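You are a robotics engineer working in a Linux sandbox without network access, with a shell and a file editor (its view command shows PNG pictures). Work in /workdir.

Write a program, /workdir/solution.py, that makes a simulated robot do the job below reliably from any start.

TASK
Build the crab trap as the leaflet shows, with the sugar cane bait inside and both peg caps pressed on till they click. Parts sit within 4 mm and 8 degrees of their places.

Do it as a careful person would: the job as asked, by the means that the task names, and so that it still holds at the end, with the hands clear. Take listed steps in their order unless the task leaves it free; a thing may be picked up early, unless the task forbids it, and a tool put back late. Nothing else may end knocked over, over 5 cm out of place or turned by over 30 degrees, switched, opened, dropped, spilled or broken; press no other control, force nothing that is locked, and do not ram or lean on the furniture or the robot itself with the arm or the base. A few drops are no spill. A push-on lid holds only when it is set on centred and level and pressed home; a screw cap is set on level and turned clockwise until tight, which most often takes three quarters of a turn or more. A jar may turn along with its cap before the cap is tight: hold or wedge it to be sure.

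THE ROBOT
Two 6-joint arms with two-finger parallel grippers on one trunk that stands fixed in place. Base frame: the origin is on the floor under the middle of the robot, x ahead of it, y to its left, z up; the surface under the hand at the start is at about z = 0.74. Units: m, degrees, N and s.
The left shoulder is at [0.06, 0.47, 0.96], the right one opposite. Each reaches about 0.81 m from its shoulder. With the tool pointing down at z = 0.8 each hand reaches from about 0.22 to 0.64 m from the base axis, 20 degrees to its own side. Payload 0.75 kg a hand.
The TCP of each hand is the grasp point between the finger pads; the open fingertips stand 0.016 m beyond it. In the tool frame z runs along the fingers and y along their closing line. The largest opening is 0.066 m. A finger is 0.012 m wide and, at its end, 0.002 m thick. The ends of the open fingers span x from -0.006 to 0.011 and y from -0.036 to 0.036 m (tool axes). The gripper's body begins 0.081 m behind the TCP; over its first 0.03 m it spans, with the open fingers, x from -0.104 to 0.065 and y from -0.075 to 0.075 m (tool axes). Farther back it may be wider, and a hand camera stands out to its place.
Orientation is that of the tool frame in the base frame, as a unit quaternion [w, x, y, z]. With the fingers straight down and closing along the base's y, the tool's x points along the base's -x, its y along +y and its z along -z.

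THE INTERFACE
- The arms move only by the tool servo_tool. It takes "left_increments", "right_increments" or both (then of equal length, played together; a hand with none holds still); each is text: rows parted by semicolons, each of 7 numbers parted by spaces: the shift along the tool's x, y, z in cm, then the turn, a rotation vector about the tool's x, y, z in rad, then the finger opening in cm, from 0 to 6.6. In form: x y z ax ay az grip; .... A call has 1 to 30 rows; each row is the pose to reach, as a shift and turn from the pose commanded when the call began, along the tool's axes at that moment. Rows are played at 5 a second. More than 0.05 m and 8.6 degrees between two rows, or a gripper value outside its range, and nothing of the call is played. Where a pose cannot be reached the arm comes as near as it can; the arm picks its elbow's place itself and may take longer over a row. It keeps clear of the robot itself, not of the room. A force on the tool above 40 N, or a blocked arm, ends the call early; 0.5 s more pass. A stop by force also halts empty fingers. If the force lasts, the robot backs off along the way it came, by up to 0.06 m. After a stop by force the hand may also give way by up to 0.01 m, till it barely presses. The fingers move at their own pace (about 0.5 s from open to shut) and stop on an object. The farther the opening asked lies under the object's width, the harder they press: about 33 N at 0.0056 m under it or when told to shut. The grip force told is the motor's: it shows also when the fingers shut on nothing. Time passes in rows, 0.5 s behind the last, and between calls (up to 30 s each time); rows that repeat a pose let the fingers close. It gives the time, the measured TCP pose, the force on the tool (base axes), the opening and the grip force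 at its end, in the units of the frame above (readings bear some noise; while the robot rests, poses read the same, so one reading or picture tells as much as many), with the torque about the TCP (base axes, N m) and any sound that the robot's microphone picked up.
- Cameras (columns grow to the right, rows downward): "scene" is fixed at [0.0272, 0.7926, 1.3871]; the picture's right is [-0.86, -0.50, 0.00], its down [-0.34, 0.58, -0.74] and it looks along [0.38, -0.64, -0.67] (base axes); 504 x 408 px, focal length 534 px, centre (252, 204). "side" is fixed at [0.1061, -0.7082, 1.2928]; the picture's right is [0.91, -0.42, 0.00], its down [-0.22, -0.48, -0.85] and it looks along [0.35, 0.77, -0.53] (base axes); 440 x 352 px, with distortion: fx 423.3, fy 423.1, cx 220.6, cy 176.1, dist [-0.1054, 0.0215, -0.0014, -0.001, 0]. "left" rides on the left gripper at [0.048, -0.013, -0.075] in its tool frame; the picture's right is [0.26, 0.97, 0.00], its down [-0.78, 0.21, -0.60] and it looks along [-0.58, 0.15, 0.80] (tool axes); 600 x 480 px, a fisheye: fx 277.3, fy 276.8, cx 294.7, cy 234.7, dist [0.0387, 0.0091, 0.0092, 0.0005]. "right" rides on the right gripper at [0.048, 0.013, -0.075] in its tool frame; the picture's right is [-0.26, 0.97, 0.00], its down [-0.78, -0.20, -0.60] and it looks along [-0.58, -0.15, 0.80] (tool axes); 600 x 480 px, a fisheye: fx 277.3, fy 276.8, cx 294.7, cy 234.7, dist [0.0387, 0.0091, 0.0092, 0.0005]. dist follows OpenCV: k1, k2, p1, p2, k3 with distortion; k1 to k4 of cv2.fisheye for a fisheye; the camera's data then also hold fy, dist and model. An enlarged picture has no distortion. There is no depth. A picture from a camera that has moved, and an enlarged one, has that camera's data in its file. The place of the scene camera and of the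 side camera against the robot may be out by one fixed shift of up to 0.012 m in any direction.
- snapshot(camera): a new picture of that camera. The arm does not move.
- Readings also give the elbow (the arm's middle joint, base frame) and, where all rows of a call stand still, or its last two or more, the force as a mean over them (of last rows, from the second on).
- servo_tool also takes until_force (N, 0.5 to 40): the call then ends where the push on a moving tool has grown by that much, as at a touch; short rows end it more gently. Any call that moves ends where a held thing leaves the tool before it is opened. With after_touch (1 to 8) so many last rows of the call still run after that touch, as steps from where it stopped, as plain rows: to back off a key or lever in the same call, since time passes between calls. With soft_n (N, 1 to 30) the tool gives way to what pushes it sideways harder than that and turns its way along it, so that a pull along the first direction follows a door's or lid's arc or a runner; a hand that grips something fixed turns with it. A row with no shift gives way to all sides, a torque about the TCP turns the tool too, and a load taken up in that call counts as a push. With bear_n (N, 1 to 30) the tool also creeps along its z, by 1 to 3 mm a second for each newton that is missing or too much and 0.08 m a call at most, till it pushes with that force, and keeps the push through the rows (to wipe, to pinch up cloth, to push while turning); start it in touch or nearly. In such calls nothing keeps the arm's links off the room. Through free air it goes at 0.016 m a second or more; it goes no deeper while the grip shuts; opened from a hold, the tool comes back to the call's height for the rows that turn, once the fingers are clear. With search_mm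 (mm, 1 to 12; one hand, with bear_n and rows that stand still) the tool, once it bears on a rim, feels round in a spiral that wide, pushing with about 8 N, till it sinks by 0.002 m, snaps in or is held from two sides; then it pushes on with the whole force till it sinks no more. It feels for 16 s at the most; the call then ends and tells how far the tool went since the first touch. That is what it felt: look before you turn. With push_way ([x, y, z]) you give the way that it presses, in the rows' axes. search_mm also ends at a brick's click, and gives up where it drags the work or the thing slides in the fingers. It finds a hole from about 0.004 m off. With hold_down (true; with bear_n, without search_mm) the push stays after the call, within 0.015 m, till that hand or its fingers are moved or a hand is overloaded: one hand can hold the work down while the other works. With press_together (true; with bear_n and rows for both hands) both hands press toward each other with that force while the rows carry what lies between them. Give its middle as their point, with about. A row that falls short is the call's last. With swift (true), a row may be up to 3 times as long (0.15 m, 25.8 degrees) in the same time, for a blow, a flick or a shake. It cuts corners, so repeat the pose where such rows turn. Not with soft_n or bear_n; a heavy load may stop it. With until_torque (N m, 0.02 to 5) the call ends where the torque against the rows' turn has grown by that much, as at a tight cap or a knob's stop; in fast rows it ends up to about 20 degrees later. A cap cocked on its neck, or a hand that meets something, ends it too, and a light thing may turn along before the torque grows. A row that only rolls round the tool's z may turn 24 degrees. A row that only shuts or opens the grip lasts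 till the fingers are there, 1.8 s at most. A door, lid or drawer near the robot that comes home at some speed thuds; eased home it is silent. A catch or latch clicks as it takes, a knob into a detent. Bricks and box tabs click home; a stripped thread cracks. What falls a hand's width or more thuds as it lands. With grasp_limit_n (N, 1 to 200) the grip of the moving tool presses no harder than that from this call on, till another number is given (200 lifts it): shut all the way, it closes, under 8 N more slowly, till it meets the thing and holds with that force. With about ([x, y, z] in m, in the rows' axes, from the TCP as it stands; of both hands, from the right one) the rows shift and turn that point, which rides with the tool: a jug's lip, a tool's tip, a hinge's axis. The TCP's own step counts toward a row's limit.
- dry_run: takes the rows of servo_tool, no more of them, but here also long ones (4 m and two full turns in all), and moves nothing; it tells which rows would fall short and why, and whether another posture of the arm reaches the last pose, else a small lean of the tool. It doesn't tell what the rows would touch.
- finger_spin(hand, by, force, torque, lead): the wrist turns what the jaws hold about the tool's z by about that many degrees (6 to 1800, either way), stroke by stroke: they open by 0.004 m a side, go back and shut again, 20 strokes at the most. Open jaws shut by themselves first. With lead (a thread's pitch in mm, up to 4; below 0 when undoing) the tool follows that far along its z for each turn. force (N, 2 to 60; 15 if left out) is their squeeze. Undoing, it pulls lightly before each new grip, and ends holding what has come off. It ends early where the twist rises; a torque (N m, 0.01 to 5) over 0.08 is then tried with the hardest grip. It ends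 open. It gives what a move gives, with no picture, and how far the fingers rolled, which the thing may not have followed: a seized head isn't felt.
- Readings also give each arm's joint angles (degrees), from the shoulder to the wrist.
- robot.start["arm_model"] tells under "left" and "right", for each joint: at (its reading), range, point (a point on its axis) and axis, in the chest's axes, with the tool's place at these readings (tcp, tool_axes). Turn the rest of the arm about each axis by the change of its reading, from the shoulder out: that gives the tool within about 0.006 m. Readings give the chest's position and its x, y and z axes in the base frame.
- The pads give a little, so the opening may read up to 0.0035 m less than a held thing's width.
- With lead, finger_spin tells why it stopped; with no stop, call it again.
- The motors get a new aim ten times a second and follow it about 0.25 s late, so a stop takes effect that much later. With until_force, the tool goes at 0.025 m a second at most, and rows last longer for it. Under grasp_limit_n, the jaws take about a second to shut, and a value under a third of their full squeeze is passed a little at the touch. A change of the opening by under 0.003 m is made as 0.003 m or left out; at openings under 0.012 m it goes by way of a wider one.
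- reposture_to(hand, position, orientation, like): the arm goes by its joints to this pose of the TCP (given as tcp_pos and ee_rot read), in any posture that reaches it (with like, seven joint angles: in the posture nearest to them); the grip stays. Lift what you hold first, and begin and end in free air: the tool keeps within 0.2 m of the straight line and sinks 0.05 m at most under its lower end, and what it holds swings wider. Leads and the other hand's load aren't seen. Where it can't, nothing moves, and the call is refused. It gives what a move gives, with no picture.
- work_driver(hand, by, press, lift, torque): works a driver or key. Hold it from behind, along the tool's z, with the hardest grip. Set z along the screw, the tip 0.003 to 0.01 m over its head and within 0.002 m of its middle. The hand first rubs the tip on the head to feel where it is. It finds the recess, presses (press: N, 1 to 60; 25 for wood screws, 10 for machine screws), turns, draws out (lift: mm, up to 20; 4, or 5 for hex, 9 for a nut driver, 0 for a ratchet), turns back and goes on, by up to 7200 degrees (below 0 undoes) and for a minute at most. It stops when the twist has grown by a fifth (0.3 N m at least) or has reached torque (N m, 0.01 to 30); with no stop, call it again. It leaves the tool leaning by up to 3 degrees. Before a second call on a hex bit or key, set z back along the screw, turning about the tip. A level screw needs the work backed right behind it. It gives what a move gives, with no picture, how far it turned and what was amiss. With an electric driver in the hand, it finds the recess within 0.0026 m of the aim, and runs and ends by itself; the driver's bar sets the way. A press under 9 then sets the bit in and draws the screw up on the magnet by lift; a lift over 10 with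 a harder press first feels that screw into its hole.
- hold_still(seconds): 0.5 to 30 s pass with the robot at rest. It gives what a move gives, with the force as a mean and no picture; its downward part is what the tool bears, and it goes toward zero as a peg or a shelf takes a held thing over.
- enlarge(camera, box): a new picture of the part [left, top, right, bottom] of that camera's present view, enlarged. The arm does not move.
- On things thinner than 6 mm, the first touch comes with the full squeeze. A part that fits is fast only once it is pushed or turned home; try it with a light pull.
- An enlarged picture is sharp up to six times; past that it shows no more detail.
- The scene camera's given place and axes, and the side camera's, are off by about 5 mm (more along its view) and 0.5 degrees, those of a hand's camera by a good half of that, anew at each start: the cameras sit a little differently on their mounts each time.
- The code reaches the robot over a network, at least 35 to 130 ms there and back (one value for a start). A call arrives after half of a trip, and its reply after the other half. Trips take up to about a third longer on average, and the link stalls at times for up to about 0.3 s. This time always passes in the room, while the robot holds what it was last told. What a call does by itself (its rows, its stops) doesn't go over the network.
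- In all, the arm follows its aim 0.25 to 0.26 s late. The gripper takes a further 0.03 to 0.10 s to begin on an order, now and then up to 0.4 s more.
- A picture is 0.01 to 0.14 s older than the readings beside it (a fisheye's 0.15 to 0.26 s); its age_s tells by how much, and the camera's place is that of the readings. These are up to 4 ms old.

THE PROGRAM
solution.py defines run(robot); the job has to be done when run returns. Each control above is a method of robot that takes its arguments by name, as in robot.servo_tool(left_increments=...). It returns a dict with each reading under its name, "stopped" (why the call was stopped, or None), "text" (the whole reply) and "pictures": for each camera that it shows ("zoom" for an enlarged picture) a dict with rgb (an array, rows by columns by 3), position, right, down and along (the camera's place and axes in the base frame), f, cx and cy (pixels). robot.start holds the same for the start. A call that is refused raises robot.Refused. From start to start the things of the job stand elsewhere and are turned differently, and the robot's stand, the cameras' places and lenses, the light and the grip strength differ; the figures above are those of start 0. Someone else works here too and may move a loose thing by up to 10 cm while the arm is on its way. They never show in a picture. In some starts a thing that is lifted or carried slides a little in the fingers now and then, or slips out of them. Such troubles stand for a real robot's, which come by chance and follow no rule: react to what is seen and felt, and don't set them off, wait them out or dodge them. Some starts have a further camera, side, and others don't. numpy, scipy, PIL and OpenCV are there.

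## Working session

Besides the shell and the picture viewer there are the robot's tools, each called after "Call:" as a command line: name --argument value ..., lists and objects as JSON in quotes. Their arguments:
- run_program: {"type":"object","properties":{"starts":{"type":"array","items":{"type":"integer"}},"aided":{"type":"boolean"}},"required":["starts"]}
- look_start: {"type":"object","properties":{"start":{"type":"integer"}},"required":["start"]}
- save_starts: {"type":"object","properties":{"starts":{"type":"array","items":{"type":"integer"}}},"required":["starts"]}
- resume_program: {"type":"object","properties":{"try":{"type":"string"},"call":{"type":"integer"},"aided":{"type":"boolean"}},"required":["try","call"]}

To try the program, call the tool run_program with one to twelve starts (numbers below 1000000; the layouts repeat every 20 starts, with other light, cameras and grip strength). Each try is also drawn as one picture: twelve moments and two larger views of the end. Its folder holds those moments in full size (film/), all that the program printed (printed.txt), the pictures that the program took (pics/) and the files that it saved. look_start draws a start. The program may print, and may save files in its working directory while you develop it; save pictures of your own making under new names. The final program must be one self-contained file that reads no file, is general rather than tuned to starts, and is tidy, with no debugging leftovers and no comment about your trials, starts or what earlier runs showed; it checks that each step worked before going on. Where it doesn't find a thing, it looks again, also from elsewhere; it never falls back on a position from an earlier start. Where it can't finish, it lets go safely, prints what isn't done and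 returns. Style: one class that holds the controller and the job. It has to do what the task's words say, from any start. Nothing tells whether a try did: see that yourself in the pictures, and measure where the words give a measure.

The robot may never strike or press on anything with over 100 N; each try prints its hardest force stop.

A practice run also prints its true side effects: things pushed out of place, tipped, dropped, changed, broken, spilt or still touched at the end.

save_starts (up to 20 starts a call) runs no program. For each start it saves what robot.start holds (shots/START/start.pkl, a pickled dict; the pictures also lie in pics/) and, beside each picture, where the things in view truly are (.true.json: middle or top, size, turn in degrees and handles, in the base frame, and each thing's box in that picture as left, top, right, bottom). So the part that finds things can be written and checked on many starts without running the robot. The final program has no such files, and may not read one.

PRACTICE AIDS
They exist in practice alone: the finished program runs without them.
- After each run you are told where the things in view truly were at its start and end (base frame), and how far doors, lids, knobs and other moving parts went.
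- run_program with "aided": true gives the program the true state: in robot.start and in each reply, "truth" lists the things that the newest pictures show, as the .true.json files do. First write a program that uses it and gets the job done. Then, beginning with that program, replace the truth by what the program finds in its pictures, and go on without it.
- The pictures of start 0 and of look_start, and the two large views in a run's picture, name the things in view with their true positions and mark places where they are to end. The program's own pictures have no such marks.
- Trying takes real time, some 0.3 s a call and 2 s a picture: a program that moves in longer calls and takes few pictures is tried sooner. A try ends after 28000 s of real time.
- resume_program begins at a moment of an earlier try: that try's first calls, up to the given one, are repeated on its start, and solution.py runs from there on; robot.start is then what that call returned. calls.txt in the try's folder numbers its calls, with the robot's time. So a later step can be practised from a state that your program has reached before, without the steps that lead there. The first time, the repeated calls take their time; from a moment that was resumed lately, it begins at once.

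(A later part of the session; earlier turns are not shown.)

View /workdir/pics/m.png

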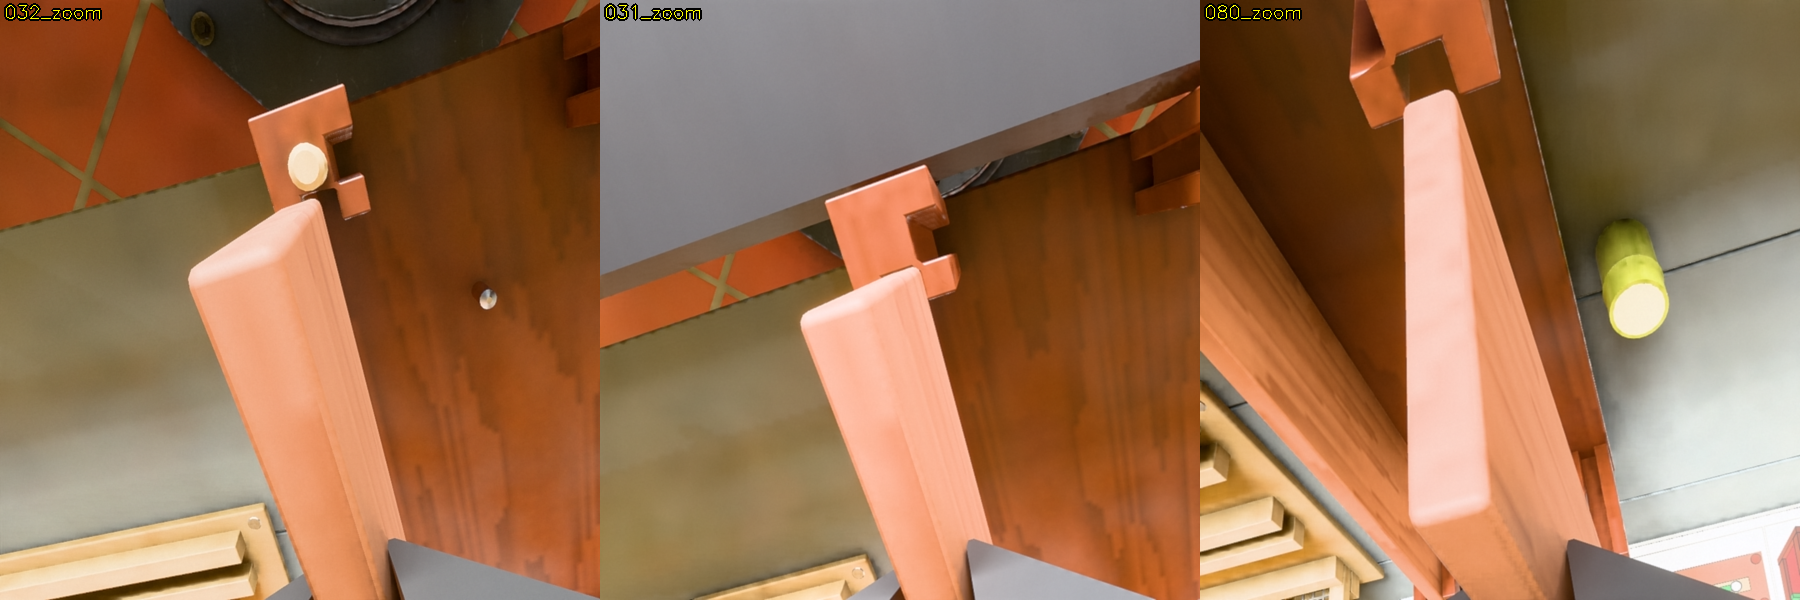

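```bash
cd /workdir && wc -l src/*.py dev/*.py && cat src/a_head.py src/b_geom.py
```

```text
   256 src/a_head.py
   204 src/b_geom.py
   294 src/c_vision.py
   170 src/e_motion.py
   113 src/f_plan.py
   150 src/g_frame.py
    87 src/h_hand.py
     3 src/y_run.py
    21 dev/basic.py
    46 dev/basic2.py
     8 dev/c0.py
    69 dev/cad.py
     8 dev/data6.py
    28 dev/finger0.py
    64 dev/finger1.py
    22 dev/fit6.py
    17 dev/fr2.py
    17 dev/fric.py
   101 dev/geo.py
    65 dev/harness.py
    19 dev/jl.py
    22 dev/kin.py
    16 dev/kp.py
    19 dev/load.py
    22 dev/m1.py
    28 dev/m2.py
    20 dev/m3.py
    26 dev/m4.py
    15 dev/mont.py
    52 dev/parts.py
    61 dev/reach.py
     8 dev/showlog.py
    24 dev/t_plan.py
    20 dev/t_track.py
    15 dev/truth.py
   110 dev/world.py
  2220 total
"""Builds the crab trap with two arms, guided by the hand cameras.

Lengths are in mm and angles in degrees unless said otherwise. Poses are 4x4
matrices. Every thing has a measured shape whose edges are fitted to the
pictures; one Kalman filter holds the things' poses together with the errors of
the arms' joints and camera mounts.
"""
import itertools
from types import SimpleNamespace

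import cv2
import numpy as np
from scipy.sparse import csr_matrix
from scipy.sparse.csgraph import dijkstra
from scipy.spatial.transform import Rotation

HANDS = ("left", "right")
TABLE = 740.0
DOWN = np.diag([-1.0, 1.0, -1.0, 1.0])


def shift(x=0.0, y=0.0, z=0.0):
    """Pure translation."""
    pose = np.eye(4)
    pose[:3, 3] = x, y, z
    return pose


def turn(axis, angle):
    """Rotation about the x, y or z axis; an array of angles gives an array of poses."""
    angle = np.radians(angle)
    i, j = {"x": (1, 2), "y": (2, 0), "z": (0, 1)}[axis]
    pose = np.tile(np.eye(4), np.shape(angle) + (1, 1))
    pose[..., i, i] = pose[..., j, j] = np.cos(angle)
    pose[..., j, i] = np.sin(angle)
    pose[..., i, j] = -np.sin(angle)
    return pose


def inverse(pose):
    return np.linalg.inv(pose)


def apply(pose, points):
    """Points carried by a pose, or by each of an array of poses."""
    points = np.asarray(points, float)
    if points.ndim == 1:
        return pose[..., :3, :3] @ points + pose[..., :3, 3]
    return points @ np.swapaxes(pose[..., :3, :3], -1, -2) + pose[..., None, :3, 3]


def twisted(pose, twist):
    """The pose shifted by twist[:3] and turned about its origin by twist[3:] (rad)."""
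    result = pose.copy()
    result[:3, :3] = Rotation.from_rotvec(twist[3:]).as_matrix() @ pose[:3, :3]
    result[:3, 3] += twist[:3]
    return result


def difference(goal, pose):
    """The twist that takes pose to goal."""
    rotation = Rotation.from_matrix(goal[:3, :3] @ pose[:3, :3].T)
    return np.r_[goal[:3, 3] - pose[:3, 3], rotation.as_rotvec()]


def heading(pose):
    return np.degrees(np.arctan2(pose[1, 0], pose[0, 0]))


def level(pose, height):
    """The pose stood upright at this height."""
    return shift(*pose[:2, 3], height) @ turn("z", heading(pose))


def length(vectors):
    return np.linalg.norm(vectors, axis=-1)


def unit(vectors):
    return vectors / (length(vectors)[..., None] + 1e-12)


def both_sides(boxes):
    """The boxes and their mirror images in y."""
    return [box for x0, x1, y0, y1, z0, z1 in boxes
            for box in ((x0, x1, y0, y1, z0, z1), (x0, x1, -y1, -y0, z0, z1))]


def holed_bar(x0, x1, half_width, z0, z1, holes):
    """Boxes of a bar along x with square holes, each given as (x, half its width)."""
    boxes = []
    for x, half in holes:
        boxes.append((x0, x - half, -half_width, half_width, z0, z1))
        boxes += both_sides([(x - half, x + half, half, half_width, z0, z1)])
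        x0 = x + half
    return boxes + [(x0, x1, -half_width, half_width, z0, z1)]


def grooved_posts(end, top):
    """Boxes of the frame's two posts at its +x or -x end."""
    plan = ((107.7, 124.4, 42.6, 59.2), (100.5, 107.7, 51.9, 59.2),
            (117.1, 124.4, 35.4, 42.6), (100.5, 107.7, 35.4, 42.6))
    return both_sides([(*sorted((end * x0, end * x1)), y0, y1, 15, top)
                       for x0, x1, y0, y1 in plan])


# Shapes stand on z = 0. Boxes are (x0, x1, y0, y1, z0, z1), turned pieces are
# (x, y, profile of (radius, z)) and rings, the sharp round edges, (x, y, radius, z).
PEGS = ((-112.4, 47.2), (-112.4, -47.2))
SHAPES = {
    "frame": dict(
        paint="dark wood",
        boxes=[(-125, 125, -60, 60, 0, 15)] + grooved_posts(1, 132) + grooved_posts(-1, 91.2),
        turned=[(x, y, ((4, 91.2), (4, 112.8))) for x, y in PEGS]
        + [(-64, 0, ((2.3, 15), (2.3, 35)))],
        rings=[(x, y, r, z) for x, y in PEGS for r, z in ((4, 91.2), (3.2, 114))]),
    "bait": dict(
        paint="cane", turned=[(0, 0, ((12, 0), (12, 40)))],
        rings=[(0, 0, 12, 0), (0, 0, 12, 40)]),
    "board": dict(paint="wood", boxes=[(-106.5, 106.5, -4, 4, 0, 75)]),
    "grille": dict(
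        paint="pale wood",
        boxes=[(-30.7, 30.7, -4, 4, 0, 12.5), (-30.7, 30.7, -4, 4, 62.5, 75),
               (-41.5, -30.7, -4, 4, 0, 75), (30.7, 41.5, -4, 4, 0, 75)]),
    "roof": dict(
        paint="wood",
        boxes=[(-111.5, 111.5, -60, 60, 0, 9.6)]
        + holed_bar(-76.5, 98.6, 14, 9.6, 26, ((-48.5, 6.4), (13.5, 5.9))),
        rings=[(-99, y, 4.7, 9.6) for _, y in PEGS]),
    "cap": dict(
        paint="dark wood", turned=[(0, 0, ((10.4, 0), (10.4, 16.5), (7.5, 18.8), (0.5, 20)))],
        rings=[(0, 0, 10.4, 0)]),
    "door": dict(
        paint="red",
        boxes=[(-41.5, 41.5, -4, 4, 0, 126), (-41.5, -7.3, -4, 4, 126, 140),
               (7.3, 41.5, -4, 4, 126, 140)]),
    "rest": dict(
        paint="blue",
        boxes=[(-5.4, 5.4, -5.4, 5.4, 0, 20), (-8.8, 8.8, -14, 14, 20, 45.3)]
        + both_sides([(-8.8, 8.8, 7.1, 14, 45.3, 63)])),
    "lever": dict(
        paint="green",
        boxes=[(-84, 104.5, -6, 6, 0, 12), (-47.3, -41.9, -11, 11, 0, 12),
               (-20.1, -14.7, -11, 11, 0, 12)],
        turned=[(-93, 0, ((11.4, 0), (11.4, 12)))],
        rings=[(-93, 0, 11.4, 0), (-93, 0, 11.4, 12), (-93, 0, 6.2, 12)]),
    "stick": dict(
        paint="white",
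        turned=[(0, 0, ((4.6, 0), (4.6, 100))), (0, 0, ((11.1, 100), (11.1, 115.5), (8, 119)))],
        rings=[(0, 0, 4.6, 0), (0, 0, 11.1, 100), (0, 0, 8, 119)]),
    "tray": dict(
        paint="pale wood",
        boxes=[(-168, 82, -22, 78, 0, 8), (22, 32, 41, 73, 8, 18), (-108, -98, 41, 73, 8, 18)]
        + holed_bar(-68, 17, 14, 8, 32, ((-51.4, 6.2), (0, 5.3)))),
    "rack": dict(
        paint="pale wood",
        boxes=[(-115, 115, -85, 85, 0, 8), (-100, 100, 4.6, 14.7, 8, 25.5),
               (-100, 100, -14.7, -4.6, 8, 25.5)]
        + both_sides([(-100, 100, 47.3, 57.4, 8, 25.5), (-100, 100, 66.6, 76.7, 8, 25.5)])),
}
ROUND = ("bait", "cap", "stick")
SMALL = ("bait", "cap", "rest")
PLATES = ("board", "grille", "door")

# The leaflet's steps: the part, its possible seats in the frame, and the height
# above the seat at which it first meets what takes it.
STEPS = (
    ("bait", [shift(-64, 0, 15)], 26),
    ("board", [shift(0, y, 15) for _, y in PEGS], 117),
    ("board", [shift(0, y, 15) for _, y in PEGS], 117),
    ("grille", [shift(-112.4, 0, 15) @ turn("z", 90)], 76),
    ("roof", [shift(-13.4, 0, 91.2)], 23),
    ("cap", [shift(x, y, 100.8) for x, y in PEGS], 13),
    ("cap", [shift(x, y, 100.8) for x, y in PEGS], 13),
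    ("door", [shift(112.4, 0, 15) @ turn("z", 90)], 117),
    ("rest", [shift(0, 0, 97.2)], 20),
    ("lever", [shift(31, 0, 142.5)], 18),
    ("stick", [shift(-62, 0, 55)], 100),
)

# How a part is gripped: its width between the pads and the places (x, y, z) of the grip.
GRIPS = {
    "frame": (24, [(x, y, z) for x, z in ((112.4, 116), (-112.4, 75)) for _, y in PEGS]),
    "bait": (24, [(0, 0, 30)]),
    "board": (8, [(x, 0, 58) for x in (-62, -45, -25, 0, 25, 45, 62)]),
    "grille": (8, [(x, 0, 65) for x in (-30, -15, 0, 15, 30)]),
    "roof": (28, [(0, 0, 20.5)]),
    "cap": (21, [(0, 0, 12.5)]),
    "door": (8, [(x, 0, z) for x in (-25, 0, 25) for z in (100, 114)]),
    "rest": (28, [(0, 0, 46)]),
    "lever": (12, [(8, 0, 11), (25, 0, 11)]),
    "stick": (22, [(0, 0, 108)]),
}
PAD = np.array([3.0, 0.0, 8.0])

# The hand as balls (x, y, z, radius) in tool axes; a finger's y counts from its pad.
FINGER_BALLS = np.array([
    (0.5, 2, 13, 3), (6, 2, 13, 3), (-2, 5, 2, 5), (7, 5, 2, 5), (-4, 9, -12, 8), (7, 9, -12, 8),
    (-9, 13, -30, 10), (9, 13, -30, 10), (-17, 16, -50, 11), (0, 16, -50, 11), (17, 16, -50, 11),
    (-12, 16, -68, 10), (10, 16, -68, 10)])
BODY_BALLS = np.array(
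    [(x, y, -88, 16) for x in (-18, 10) for y in (-62, -31, 0, 31, 62)]
    + [(x, y, z, r) for x, z, r in ((55, -84, 13), (-94, -116, 20), (-72, -124, 20))
       for y in (-11, 11)]
    + [(35, 0, -90, 12), (-8, 0, -125, 36), (-5, 0, -165, 34), (0, 0, -200, 36)])

# What to keep off, in the tray's axes: the leaflets on their stands at the back of the bench,
# each a slab from (y, z) to (y, z) between two x, and the neighbours' work at both ends.
STANDS = (((243, 0), (435, 265), -190, 230), ((245, 265), (437, 0), 234, 660),
          ((260, 0), (295, 195), 277, 610), ((245, 265), (437, 0), -620, -194),
          ((260, 0), (295, 195), -570, -230))
NEIGHBOURS = ((-700, -240, -60, 200, 0, 36), (-700, -310, -100, 250, 0, 70),
              (760, 1200, -100, 400, 0, 250), (234, 660, 243, 440, 0, 4))
BENCH_FRONT, BENCH_BACK = -105, 243
ROBOT_AND_TABLE = ((-300, 172, -900, 900, 0, 833), (172, 2000, -2000, 2000, 0, TABLE))

JOINT_RANGE = np.array([(-175, 175), (-104, 70), (2, 178), (-175, 175), (-105, 126), (-175, 175)])
SHOULDERS = {"left": np.array([60.0, 470.0, 960.0]), "right": np.array([60.0, -470.0, 960.0])}
UPPER_ARM, FOREARM, WRIST_TO_TCP = (60.0, 0.0, 300.0), 300.0, 199.7


def joint_frames(hand, q):
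    """Frames of the six joints and of the tool for joint angles q[..., 6]."""
    q = np.moveaxis(np.asarray(q, float), -1, 0)
    links = (shift(*SHOULDERS[hand]), shift(), shift(*UPPER_ARM), shift(z=FOREARM), shift(), shift())
    frames = [np.eye(4)]
    for link, axis, angle in zip(links, "zyyzyz", q):
        frames.append(frames[-1] @ link @ turn(axis, angle))
    return frames[1:] + [frames[-1] @ shift(z=WRIST_TO_TCP)]


def tool_pose(hand, q):
    return joint_frames(hand, q)[-1]


def joint_angles(hand, pose):
    """Elbow-up joint angles for tool poses, NaN where there are none."""
    x, y, z = np.moveaxis(apply(pose, (0, 0, -WRIST_TO_TCP)) - SHOULDERS[hand], -1, 0)
    upper, crank = np.hypot(UPPER_ARM[0], UPPER_ARM[2]), np.arctan2(UPPER_ARM[0], UPPER_ARM[2])
    cosine = (x * x + y * y + z * z - upper ** 2 - FOREARM ** 2) / (2 * upper * FOREARM)
    bend = np.arccos(np.where(abs(cosine) < 1, cosine, np.nan))
    lean = np.arctan2(np.hypot(x, y), z) - np.arctan2(FOREARM * np.sin(bend),
                                                      upper + FOREARM * np.cos(bend))
    waist, shoulder, elbow = np.degrees([np.arctan2(y, x), lean - crank, bend + crank])
    wrist = np.swapaxes(turn("z", waist) @ turn("y", shoulder + elbow), -1, -2) @ pose
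    roll, pitch, spin = np.degrees([np.arctan2(wrist[..., 1, 2], wrist[..., 0, 2]),
                                    np.arccos(np.clip(wrist[..., 2, 2], -1, 1)),
                                    np.arctan2(wrist[..., 2, 1], -wrist[..., 2, 0])])
    return np.stack([waist, shoulder, elbow, roll, pitch, spin], -1)


def reachable(q):
    """Whether joint angles keep clear of the limits, a straight elbow and a straight wrist."""
    inside = ((q > JOINT_RANGE[:, 0] + 8) & (q < JOINT_RANGE[:, 1] - 8)).all(-1)
    return inside & (q[..., 2] > 27) & (q[..., 4] > 15) & (abs(q[..., 3]) < 80)

# The fingers as the hand camera sees them (y counts from the pad): straight edges, by which
# the camera's mount is calibrated, and convex pieces that cover them.
FINGER_EDGES = np.array([
    (7.96, 0, 16.12, -0.75, -0.09, 15.99), (-1.02, -0.13, 16.09, -10.51, 2.55, -10.26),
    (-10.52, 2.55, -10.25, -24.44, 6.42, -49.26), (2.66, 1.72, -1.22, -16.55, 6.97, -54.53),
    (2.34, 1.63, -0.57, 10.39, 5.97, -41.93), (8.7, -0.28, 17.17, 18.01, 5.34, -32.85),
    (8.47, 1.71, 17.06, 18.6, 22.9, -32.65), (-17.45, 6.97, -55.74, 10.96, 7.47, -55.62)])
FINGER_PIECES = (
    [(8.5, 0, 16.5), (-1.2, 0, 16.5), (8.5, 2, 16.5), (-1, 2, 16), (18.5, 5.5, -35),
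     (19, 24, -33), (-27, 6.5, -55), (-20, 24, -55)],
    [(x, y, z) for x, z in ((18, -35), (24, -41), (26.5, -45), (27.3, -49), (26, -54), (20, -59),
                            (-26, -58)) for y in (6.5, 26)],
    [(x, y, z) for x in (-20, 20) for y in (7.5, 26.5) for z in (-55, -76)])

# Colours as (lowest hue, highest hue, lowest saturation, highest saturation, lowest value).
PAINTS = {
    "dark wood": (2, 30, 0.45, 1.1, 0.05), "wood": (10, 34, 0.42, 1.1, 0.1),
    "pale wood": (28, 55, 0.25, 0.9, 0.15), "red": (-12, 16, 0.5, 1.1, 0.15),
    "cane": (52, 90, 0.4, 1.1, 0.15), "green": (95, 165, 0.35, 1.1, 0.08),
    "blue": (185, 235, 0.4, 1.1, 0.08), "white": (-180, 360, -1, 0.25, 0.55),
}


def box_edges(box, step):
    """Points along a box's twelve edges, and the axis that each runs along."""
    points, axes = [], []
    for axis in range(3):
        spans = [box[2 * i:2 * i + 2] for i in range(3)]
        low, high = spans[axis]
        count = max(1, round((high - low) / step))
        spans[axis] = low + (high - low) * (np.arange(count) + 0.5) / count
        points += itertools.product(*spans)
        axes += [axis] * (4 * count)
    return np.array(points, float), np.array(axes)


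def circle(x, y, radius, z, count):
    """Points on a level circle, and its directions there."""
    angle = np.arange(count) * 2 * np.pi / count
    cos, sin = np.cos(angle), np.sin(angle)
    return np.c_[x + radius * cos, y + radius * sin, np.full(count, z)], np.c_[-sin, cos, 0 * cos]


def build_shape(paint, boxes=(), turned=(), rings=()):
    """Samples a shape's sharp edges, its turned faces and points just inside it."""
    boxes = np.array(boxes, float).reshape(-1, 6)
    edges, inner, faces, cylinders = [], [], [], []
    for box in boxes:
        points, axes = box_edges(box, 2.0)
        along, u, v = (np.eye(3)[(axes + i) % 3] for i in range(3))
        around = np.stack([points + 0.2 * (a * u + b * v) + 0.013 * along
                           for a, b in ((1, 1), (1, -1), (-1, -1), (-1, 1))])[:, :, None]
        solid = ((around > boxes[:, 0::2]) & (around < boxes[:, 1::2])).all(-1).any(-1)
        edges.append(np.c_[points, along][solid.sum(0) % 2 == 1])
        inner.append(box_edges(box + np.tile([2, -2], 3), 8.0)[0])
    for x, y, profile in turned:
        for (r0, z0), (r1, z1) in zip(profile, profile[1:]):
            cylinders.append((x, y, min(r0, r1), z0, z1))
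            slope = np.array([r1 - r0, z1 - z0])
            count = max(1, round(length(slope) / 2))
            for r, z in (r0, z0) + np.outer((np.arange(count) + 0.5) / count, slope):
                faces.append((x, y, r, z, *unit(slope)))
                inner.append(circle(x, y, max(r - 2, 0), z, 5)[0])
    edges += [np.hstack(circle(*ring, round(np.pi * ring[2]))) for ring in rings]
    edges = np.vstack(edges)
    edges = edges[np.unique(np.round(edges[:, :3] + 0.21 * edges[:, 3:]), axis=0, return_index=True)[1]]
    order = np.random.default_rng(0).permutation
    bounds = np.array(list(boxes) + [(x - r, x + r, y - r, y + r, z0, z1)
                                     for x, y, r, z0, z1 in cylinders])
    low, high = bounds[:, 0::2].min(0), bounds[:, 1::2].max(0)
    return SimpleNamespace(
        paint=paint, boxes=boxes, cylinders=cylinders, faces=np.array(faces).reshape(-1, 6),
        edges=order(edges), inner=order(np.vstack(inner))[:70], bounds=bounds,
        middle=(low + high) / 2, size=high - low,
        balls=np.pad(np.vstack([box_edges(box, 30.0)[0] for box in bounds]
                               + [list(itertools.product(*box.reshape(3, 2))) for box in bounds]),
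                     ((0, 0), (0, 1))))


def contour(shape, eye):
    """Points and directions along which the turned faces pass out of sight of the eye."""
    x, y, radius, z, run, rise = shape.faces.T
    dx, dy = eye[0] - x, eye[1] - y
    cosine = (radius + run / rise * (eye[2] - z)) / (np.hypot(dx, dy) + 1e-9)
    found = []
    for side in (1, -1):
        angle = np.arctan2(dy, dx) + side * np.arccos(np.clip(cosine, -1, 1))
        cos, sin = np.cos(angle), np.sin(angle)
        found.append(np.c_[x + radius * cos, y + radius * sin, z,
                           run * cos, run * sin, rise][abs(cosine) < 1])
    return np.vstack(found)


def hidden(shape, points, eye):
    """Which of the points the shape hides from the eye; all in the shape's axes."""
    skin = 0.15
    ray = eye - points
    ray[abs(ray) < 1e-9] = 1e-9
    first = (shape.boxes[:, 0::2] + skin - points[:, None]) / ray[:, None]
    second = (shape.boxes[:, 1::2] - skin - points[:, None]) / ray[:, None]
    enter, leave = np.minimum(first, second).max(2), np.maximum(first, second).min(2)
    result = ((leave > np.maximum(enter, 0)) & (enter < 1)).any(1)
    square = (ray[:, :2] ** 2).sum(1)
    for x, y, radius, z0, z1 in shape.cylinders:
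        offset = points[:, :2] - (x, y)
        middle = -(offset * ray[:, :2]).sum(1) / square
        half = np.sqrt(np.maximum(
            middle ** 2 - ((offset ** 2).sum(1) - (radius - skin) ** 2) / square, 0))
        ends = (np.array([[z0 + skin], [z1 - skin]]) - points[:, 2]) / ray[:, 2]
        enter = np.maximum(middle - half, ends.min(0))
        result |= (np.minimum(middle + half, ends.max(0)) > np.maximum(enter, 0)) & (enter < 1)
    return result


def clearance(poses, balls, obstacles):
    """For each pose, the smallest gap between its balls and obstacles, each (pose, boxes)."""
    centres = apply(poses, balls[:, :3])
    gaps = np.full(len(poses), 60.0)
    for pose, boxes in obstacles:
        local = apply(inverse(pose), centres)
        outside = np.maximum(boxes[:, 0::2].min(0) - local, local - boxes[:, 1::2].max(0))
        rows, columns = np.nonzero(outside.max(-1) - balls[:, 3] < gaps[:, None])
        near = local[rows, columns, None]
        beyond = np.maximum(boxes[:, 0::2] - near, near - boxes[:, 1::2])
        distance = length(np.maximum(beyond, 0)) + np.minimum(beyond.max(-1), 0)
        np.minimum.at(gaps, rows, distance.min(-1) - balls[columns, 3])
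    return gaps


def hand_balls(opening):
    finger = FINGER_BALLS + (0, opening / 2, 0, 0)
    return np.vstack([finger, finger * (1, -1, 1, 1), BODY_BALLS])


def between(first, last, count):
    """Evenly spaced poses from first to last, both included."""
    twist = difference(last, first)
    return np.array([twisted(first, share * twist) for share in np.linspace(0, 1, count)])


def project(view, points):
    """Pixels of points given in the fisheye camera's axes."""
    radius = np.hypot(points[..., 0], points[..., 1]) + 1e-9
    angle = np.arctan2(radius, points[..., 2])
    bent = angle * np.polyval(view.lens, angle * angle)
    return points[..., :2] * (bent / radius)[..., None] * view.focal + view.centre


def pixel_values(image, pixels):
    """Nearest pixels of an image whose border holds the value for what lies outside."""
    columns = np.clip(pixels[..., 0] + 0.5, 0, image.shape[1] - 1).astype(int)
    rows = np.clip(pixels[..., 1] + 0.5, 0, image.shape[0] - 1).astype(int)
    return image[rows, columns]


def edge_offsets(view, pixels, normals, width):
    """How far along their normals the picture's edges lie from the pixels, with weights."""
    reach = np.ceil(2.5 * width) + 1.5
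    steps = np.arange(-reach, reach + 0.1, 0.5)
    across = pixels[:, None] + steps[:, None] * normals[:, None]
    along = normals[:, None, ::-1] * (1, -1)
    profile = np.mean([cv2.remap(view.image, (across + k * along).astype(np.float32), None,
                                 cv2.INTER_LINEAR, borderMode=cv2.BORDER_REPLICATE)
                       for k in range(-2, 3)], axis=0)
    slope = length(profile[:, 4:] - profile[:, :-4])
    before, here, after = slope[:, :-2], slope[:, 1:-1], slope[:, 2:]
    peak = (here >= before) & (here > after)
    place = steps[3:-3] + peak * 0.25 * (before - after) / np.minimum(before - 2 * here + after, -1e-6)
    faint = 7 + 0.1 * profile[:, 3:-3].mean(2)
    support = peak * here ** 2 / (here ** 2 + faint ** 2) * np.exp(-0.5 * (place / width) ** 2)
    total = support.sum(1)
    return (support * place).sum(1) / (total + 1e-9), total / (total + 0.2)


def edge_map(view, blur):
    """Edge strength above its surroundings, blurred, for each of eight directions."""
    if not view.edges:
        gx, gy = (cv2.Sobel(view.image, cv2.CV_32F, *order) / 4 for order in ((1, 0), (0, 1)))
        xx, xy, yy = (gx * gx).sum(2), (gx * gy).sum(2), (gy * gy).sum(2)
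        faint = 10 + 0.12 * view.image.mean(2)
        layers = []
        for angle in np.arange(8) * np.pi / 8:
            cos, sin = float(np.cos(angle)), float(np.sin(angle))
            square = np.maximum(cos * cos * xx + 2 * cos * sin * xy + sin * sin * yy, 0)
            layers.append((square / (xx + yy + 1e-3)) ** 4 * square / (square + faint ** 2))
        view.edges[0] = np.dstack(layers) * view.clear[..., None]
    if blur not in view.edges:
        near = cv2.GaussianBlur(view.edges[0], (0, 0), blur)
        view.edges[blur] = (near - cv2.blur(near, (round(8 * blur) + 9,) * 2)) * view.clear[..., None]
    return view.edges[blur]


def paint_map(view, paint):
    """How well each pixel has this colour, from 0 to 1."""
    if paint not in view.paints:
        low, high, pale, rich, dark = PAINTS[paint]
        hue, saturation, value = cv2.split(cv2.cvtColor(view.image / 255, cv2.COLOR_RGB2HSV))
        hue = np.where(hue > 300, hue - 360, hue)
        margin = np.minimum.reduce([(hue - low) / 6, (high - hue) / 6, (saturation - pale) / 0.12,
                                    (rich - saturation) / 0.12, (value / dark - 1) * 2])
        view.paints[paint] = np.where(view.clear, np.clip(margin + 0.5, 0, 1), 0.3)
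    return view.paints[paint]
```

```bash
cd /workdir && cat src/c_vision.py
```

```text
class Trouble(Exception):
    """Something did not go as it should."""


class CrabTrapBuilder:
    """Sees the parts, moves the arms and builds the trap."""

    # Uncertainties, as three shifts and three turns.
    JOINT_DOUBT = (0.6, 0.8, 0.8, 1.8, 1.8, 3.0)
    SAG_DOUBT = (0.7, 0.7, 0.7, 0.15, 0.15, 0.15)
    MOUNT_DOUBT = (3.0, 3.0, 3.5, 0.3, 0.3, 0.3)
    SHAPE_DOUBT = (0.12, 0.12, 0.12, 0.06, 0.06, 0.06)

    def __init__(self, robot):
        self.robot = robot
        self.random = np.random.default_rng(0)
        self.shapes = {kind: build_shape(**shape) for kind, shape in SHAPES.items()}
        self.covariance = np.zeros((0, 0))
        self.nodes, self.things = [], []
        self.arms = [self.new_arm(hand) for hand in HANDS]
        self.read(robot.start)

    # ---- What is known: a tree of poses with one covariance ----

    def new_node(self, parent, pose, **fields):
        first = len(self.covariance)
        self.covariance = np.pad(self.covariance, (0, 6))
        node = SimpleNamespace(slot=slice(first, first + 6), parent=parent, pose=pose, **fields)
        self.nodes.append(node)
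        return node

    def new_arm(self, hand):
        start = self.robot.start
        read, picture = self.read_pose(start, hand), start["pictures"][hand]
        camera = shift(*picture["position"] * 1000)
        camera[:3, :3] = Rotation.from_matrix(
            np.c_[picture["right"], picture["down"], picture["along"]]).as_matrix()
        arm = self.new_node(None, read, hand=hand, offsets=np.zeros(6), command=read,
                            anchored=False, q=joint_angles(hand, read), opening=66.0, held=None,
                            slide=np.zeros(6))
        arm.tool = self.new_node(arm, shift())
        arm.camera = self.new_node(arm.tool, inverse(read) @ camera)
        self.covariance[arm.slot, arm.slot] = np.diag(np.radians(self.JOINT_DOUBT) ** 2)
        self.doubt(arm.tool, self.SAG_DOUBT)
        self.doubt(arm.camera, self.MOUNT_DOUBT)
        return arm

    def new_thing(self, kind, pose):
        thing = self.new_node(None, pose, kind=kind, shape=self.shapes[kind], fitted=False)
        self.things.append(thing)
        return thing

    @staticmethod
    def read_pose(reply, hand):
        pose = shift(*np.array(reply[hand + "_tcp_pos"]) * 1000)
        pose[:3, :3] = Rotation.from_quat(np.roll(reply[hand + "_ee_rot"], -1)).as_matrix()
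        return pose

    def read(self, reply):
        """Takes in a reply's readings. An arm's sag is forgotten as its posture changes."""
        self.reply = reply
        for arm in self.arms:
            q = joint_angles(arm.hand, self.read_pose(reply, arm.hand))
            if np.isnan(q).any():
                side = -1 if arm.hand == "left" else 1
                q = np.delete(reply[arm.hand + "_joint angles"], 2) * (side, 1, 1, side, 1, side)
            keep = np.exp(-length(q - arm.q) / 60)
            self.doubt(arm.tool, np.sqrt(1 - keep ** 2) * np.array(self.SAG_DOUBT), keep)
            arm.tool.pose = twisted(shift(), keep * difference(arm.tool.pose, shift()))
            arm.q, arm.pose = q, tool_pose(arm.hand, q + arm.offsets)
            arm.width = reply[arm.hand + "_width"] * 1000

    def where(self, node):
        return shift() if node is None else self.where(node.parent) @ node.pose

    @staticmethod
    def spread(sigma, lever=(0, 0, 0)):
        """Covariance of a twist whose turns are about a point at -lever from its origin."""
        root = np.diag(np.r_[sigma[:3], np.radians(sigma[3:])])
        root[:3, 3:] = np.cross(root[3:, 3:], lever).T
        return root @ root.T

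    def doubt(self, node, sigma, keep=1.0, pivot=None):
        """Makes a pose less certain, in its parent's axes; keep scales what was known."""
        self.covariance[node.slot] *= keep
        self.covariance[:, node.slot] *= keep
        lever = np.zeros(3) if pivot is None else node.pose[:3, 3] - pivot
        self.covariance[node.slot, node.slot] += self.spread(sigma, lever)

    def attach(self, thing, parent, pose, sigma, pivot=None):
        thing.parent, thing.pose = parent, pose
        self.doubt(thing, sigma, 0.0, pivot)

    def sensitivity(self, node, point):
        """How a point that rides on a node shifts and turns with each unknown."""
        result = np.zeros((6, len(self.covariance)))
        while node is not None:
            if hasattr(node, "offsets"):
                frames = np.array(joint_frames(node.hand, node.q + node.offsets))
                axes = frames[range(6), :3, (2, 1, 1, 2, 1, 2)]
                result[:, node.slot] = np.c_[np.cross(axes, point - frames[:6, :3, 3]), axes].T
            else:
                axes = self.where(node.parent)[:3, :3].T
                result[:, node.slot] = np.block([
                    [axes, 0 * axes], [np.cross(axes, point - self.where(node)[:3, 3]), axes]]).T
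            node = node.parent
        return result

    def learn(self, link, fit):
        """Kalman update by a fit; link tells how the fitted pose depends on the unknowns."""
        gain = self.covariance @ link.T
        change = gain @ fit.pull
        self.covariance -= gain @ fit.weight @ gain.T
        self.covariance = (self.covariance + self.covariance.T) / 2
        for node in self.nodes:
            if hasattr(node, "offsets"):
                node.offsets += np.degrees(change[node.slot])
                node.pose = tool_pose(node.hand, node.q + node.offsets)
            else:
                node.pose = twisted(node.pose, change[node.slot])

    # ---- Seeing ----

    def view(self, arm, picture=None):
        """A picture of the hand's camera, evenly exposed, with the fingers masked."""
        picture = picture or self.robot.snapshot(camera=arm.hand)["pictures"][arm.hand]
        view = SimpleNamespace(
            arm=arm, edges={}, paints={}, lens=np.r_[picture["dist"][::-1], 1],
            focal=np.array([picture["f"], picture["fy"]]),
            centre=np.array([picture["cx"], picture["cy"]]) - 0.5)
        image = cv2.GaussianBlur(picture["rgb"].astype(np.float32), (0, 0), 0.7)
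        view.clear = self.clear_pixels(view, image.shape[:2])
        view.image = image * float(np.clip(95 / np.median(image[view.clear]), 0.8, 2.0))
        return view

    def clear_pixels(self, view, size):
        """The pixels that show the room, not the fingers or the lens's dark rim."""
        rows, columns = np.indices(size)
        mask = (np.hypot(columns - view.centre[0], rows - view.centre[1]) > 315) | (rows > 440)
        mask = np.pad(mask[1:-1, 1:-1], 1, constant_values=True).astype(np.uint8)
        for piece, side in itertools.product(FINGER_PIECES, (1, -1)):
            corners = apply(inverse(view.arm.camera.pose),
                            np.add(piece, (0, view.arm.width / 2, 0)) * (1, side, 1))
            ahead = corners[corners[:, 2] >= 1]
            cuts = [ahead + (point - ahead) * (ahead[:, 2:] - 1) / (ahead[:, 2:] - point[2])
                    for point in corners[corners[:, 2] < 1]]
            corners = np.vstack([ahead] + cuts)
            order = cv2.convexHull(np.float32(corners[:, :2] / corners[:, 2:]), returnPoints=False)
            hull = unit(corners[order.ravel()])
            rim = np.linspace(hull, np.roll(hull, -1, 0), 8, axis=1).reshape(-1, 3)
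            cv2.fillPoly(mask, [np.round(project(view, rim)).astype(np.int32)], 1)
        return cv2.dilate(mask, np.ones((7, 7), np.uint8)) == 0

    def in_sight(self, view, thing, points):
        """Indices of the points that neither the fingers nor another thing hide."""
        camera = self.where(view.arm.camera)
        pixels = project(view, apply(inverse(camera), points))
        seen = np.flatnonzero(pixel_values(view.clear, pixels))
        for other in self.things:
            if other is not thing and len(seen):
                back = inverse(self.where(other))
                local, eye = apply(back, points[seen]), apply(back, camera[:3, 3])
                aside = length(np.cross(unit(local - eye), other.shape.middle - eye))
                if aside.min() < length(other.shape.size) / 2:
                    seen = seen[~hidden(other.shape, local, eye)]
        return seen

    def outline(self, view, thing, pose):
        """The thing's visible edge points, about three pixels apart, with their directions."""
        if thing.kind == "fingers":
            return apply(pose, thing.edges[:, :3]), thing.edges[:, 3:] @ pose[:3, :3].T
        eye = apply(inverse(pose), self.where(view.arm.camera)[:3, 3])
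        edges = np.vstack([thing.shape.edges, contour(thing.shape, eye)])
        sight = edges[:, :3] - eye
        spacing = 2 * view.focal[0] * length(np.cross(unit(sight), edges[:, 3:])) / length(sight)
        edges = edges[np.arange(len(edges)) * 0.618034 % 1 < spacing / 3]
        edges = edges[~hidden(thing.shape, edges[:, :3], eye)]
        points = apply(pose, edges[:, :3])
        seen = self.in_sight(view, thing, points)
        return points[seen], edges[seen, 3:] @ pose[:3, :3].T

    def linearise(self, view, points, directions, origin):
        """Pixels and normals of edge points, and how a twist moves them along the normals."""
        back = inverse(self.where(view.arm.camera))
        local = apply(back, points)
        pixels = project(view, local)
        slopes = np.stack([project(view, local + 0.01 * axis) - pixels
                           for axis in back[:3, :3].T], axis=1) / 0.01
        normals = unit(np.einsum("nij,ni->nj", slopes, directions))[:, ::-1] * (-1, 1)
        push = np.einsum("nij,nj->ni", slopes, normals)
        return pixels, normals, np.c_[push, np.cross(points - origin, push)]

    def search(self, view, thing, pose, prior):
        """The pose within the prior whose edges and colour best match the picture."""
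        points, directions = self.outline(view, thing, pose)
        if len(points) < 10:
            return pose
        some = self.random.permutation(len(points))[:110]
        points, origin = points[some], pose[:3, 3]
        _, normals, slopes = self.linearise(view, points, directions[some], origin)
        values, vectors = np.linalg.eigh(prior)
        root = vectors * np.sqrt(np.maximum(values, 0))
        motion = (slopes @ root).T @ (slopes @ root) / len(points)
        reach = np.sqrt(np.trace(motion))
        if reach < 1.3:
            return pose
        bins = np.round(np.arctan2(normals[:, 1], normals[:, 0]) / np.pi * 8).astype(int) % 8
        if thing.kind != "fingers":
            inner = apply(pose, thing.shape.inner)
            points = np.vstack([points, inner[self.in_sight(view, thing, inner)][:40]])
        back = inverse(self.where(view.arm.camera))
        blurs = [blur for blur in (5.0, 2.5) if reach > 1.6 * blur] + [1.2, 1.2]
        samples = 1.3 * self.random.standard_normal((int(min(2000, 200 * reach)), 6))
        for blur in blurs:
            twists = samples @ root.T
            turns = back[:3, :3] @ Rotation.from_rotvec(twists[:, 3:]).as_matrix()
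            local = ((points - origin) @ np.swapaxes(turns, 1, 2)
                     + apply(back, origin + twists[:, :3])[:, None])
            pixels = project(view, local.astype(np.float32))
            strength = pixel_values(edge_map(view, blur), pixels[:, :len(bins)])
            score = strength[:, range(len(bins)), bins].mean(1) * np.sqrt(blur)
            if len(points) > len(bins):
                paint = paint_map(view, thing.shape.paint)
                score += 0.25 * pixel_values(paint, pixels[:, len(bins):]).mean(1)
            best = samples[np.argsort(0.002 * (samples ** 2).sum(1) - score)[:25]]
            jitter = np.linalg.cholesky(inverse(2 * np.eye(6) + 3 * motion / blur ** 2))
            samples = np.vstack([best, np.repeat(best, 20, 0)
                                 + self.random.standard_normal((500, 6)) @ jitter.T])
        return twisted(pose, root @ best[0])

    def fit(self, view, thing, start, prior):
        """Fits the thing's edges to the picture; None where too little of it is in sight."""
        prior = prior + self.spread(self.SHAPE_DOUBT)
        pose = self.search(view, thing, start, prior)
        for width in (2.0, 1.4, 1.0, 0.8, 0.8):
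            points, directions = self.outline(view, thing, pose)
            if len(points) < 10:
                return None
            pixels, normals, slopes = self.linearise(view, points, directions, pose[:3, 3])
            offsets, support = edge_offsets(view, pixels, normals, width)
            weighted = slopes.T * support * 0.5 / width ** 2
            information = weighted @ slopes
            blend = inverse(np.eye(6) + information @ prior)
            pull = blend @ weighted @ (offsets + slopes @ difference(pose, start))
            pose = twisted(start, prior @ pull)
        colour = 1.0
        if thing.kind != "fingers":
            inner = apply(pose, thing.shape.inner)
            inner = apply(inverse(self.where(view.arm.camera)), inner[self.in_sight(view, thing, inner)])
            if len(inner):
                colour = pixel_values(paint_map(view, thing.shape.paint), project(view, inner)).mean()
        return SimpleNamespace(pose=pose, pull=pull, weight=blend @ information, count=len(points),
                               edges=support.mean(), colour=colour, surprise=pull @ prior @ pull)

    def link(self, view, thing):
        """How the thing's pose against the camera depends on the unknowns."""
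        origin = self.where(thing)[:3, 3]
        return self.sensitivity(thing, origin) - self.sensitivity(view.arm.camera, origin)

    def track(self, view, thing):
        """Refines a thing's pose by a picture: True, False where it isn't there, None if unseen."""
        link = self.link(view, thing)
        fit = self.fit(view, thing, self.where(thing), link @ self.covariance @ link.T)
        self.note("fit", view, thing, fit)
        if fit is None:
            return None
        found = self.convincing(fit)
        if found:
            self.learn(link, fit)
        return found

    @staticmethod
    def convincing(fit):
        return fit.edges > 0.42 and fit.colour > 0.1 and fit.surprise < 40

    def calibrate_mount(self, view):
        """Finds where the camera sits on the hand by the edges of the fingers."""
        arm = view.arm
        first, last = FINGER_EDGES[:, :3], FINGER_EDGES[:, 3:]
        points = np.linspace(first, last, 16)[1:-1].reshape(-1, 3) + (0, arm.width / 2, 0)
        edges = np.c_[points, np.tile(unit(last - first), (14, 1))]
        fingers = SimpleNamespace(kind="fingers", edges=np.vstack([edges, edges * (1, -1, 1, 1, -1, 1)]))
        bare = SimpleNamespace(**{**vars(view), "edges": {}, "clear": np.ones_like(view.clear)})
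        tool = self.where(arm.tool)
        link = self.sensitivity(arm.tool, tool[:3, 3]) - self.sensitivity(arm.camera, tool[:3, 3])
        fit = self.fit(bare, fingers, tool, link @ self.covariance @ link.T)
        self.note("fit", view, fingers, fit)
        if self.convincing(fit):
            self.learn(link, fit)
        view.clear = self.clear_pixels(view, view.clear.shape)

    def note(self, *what):
        pass
```

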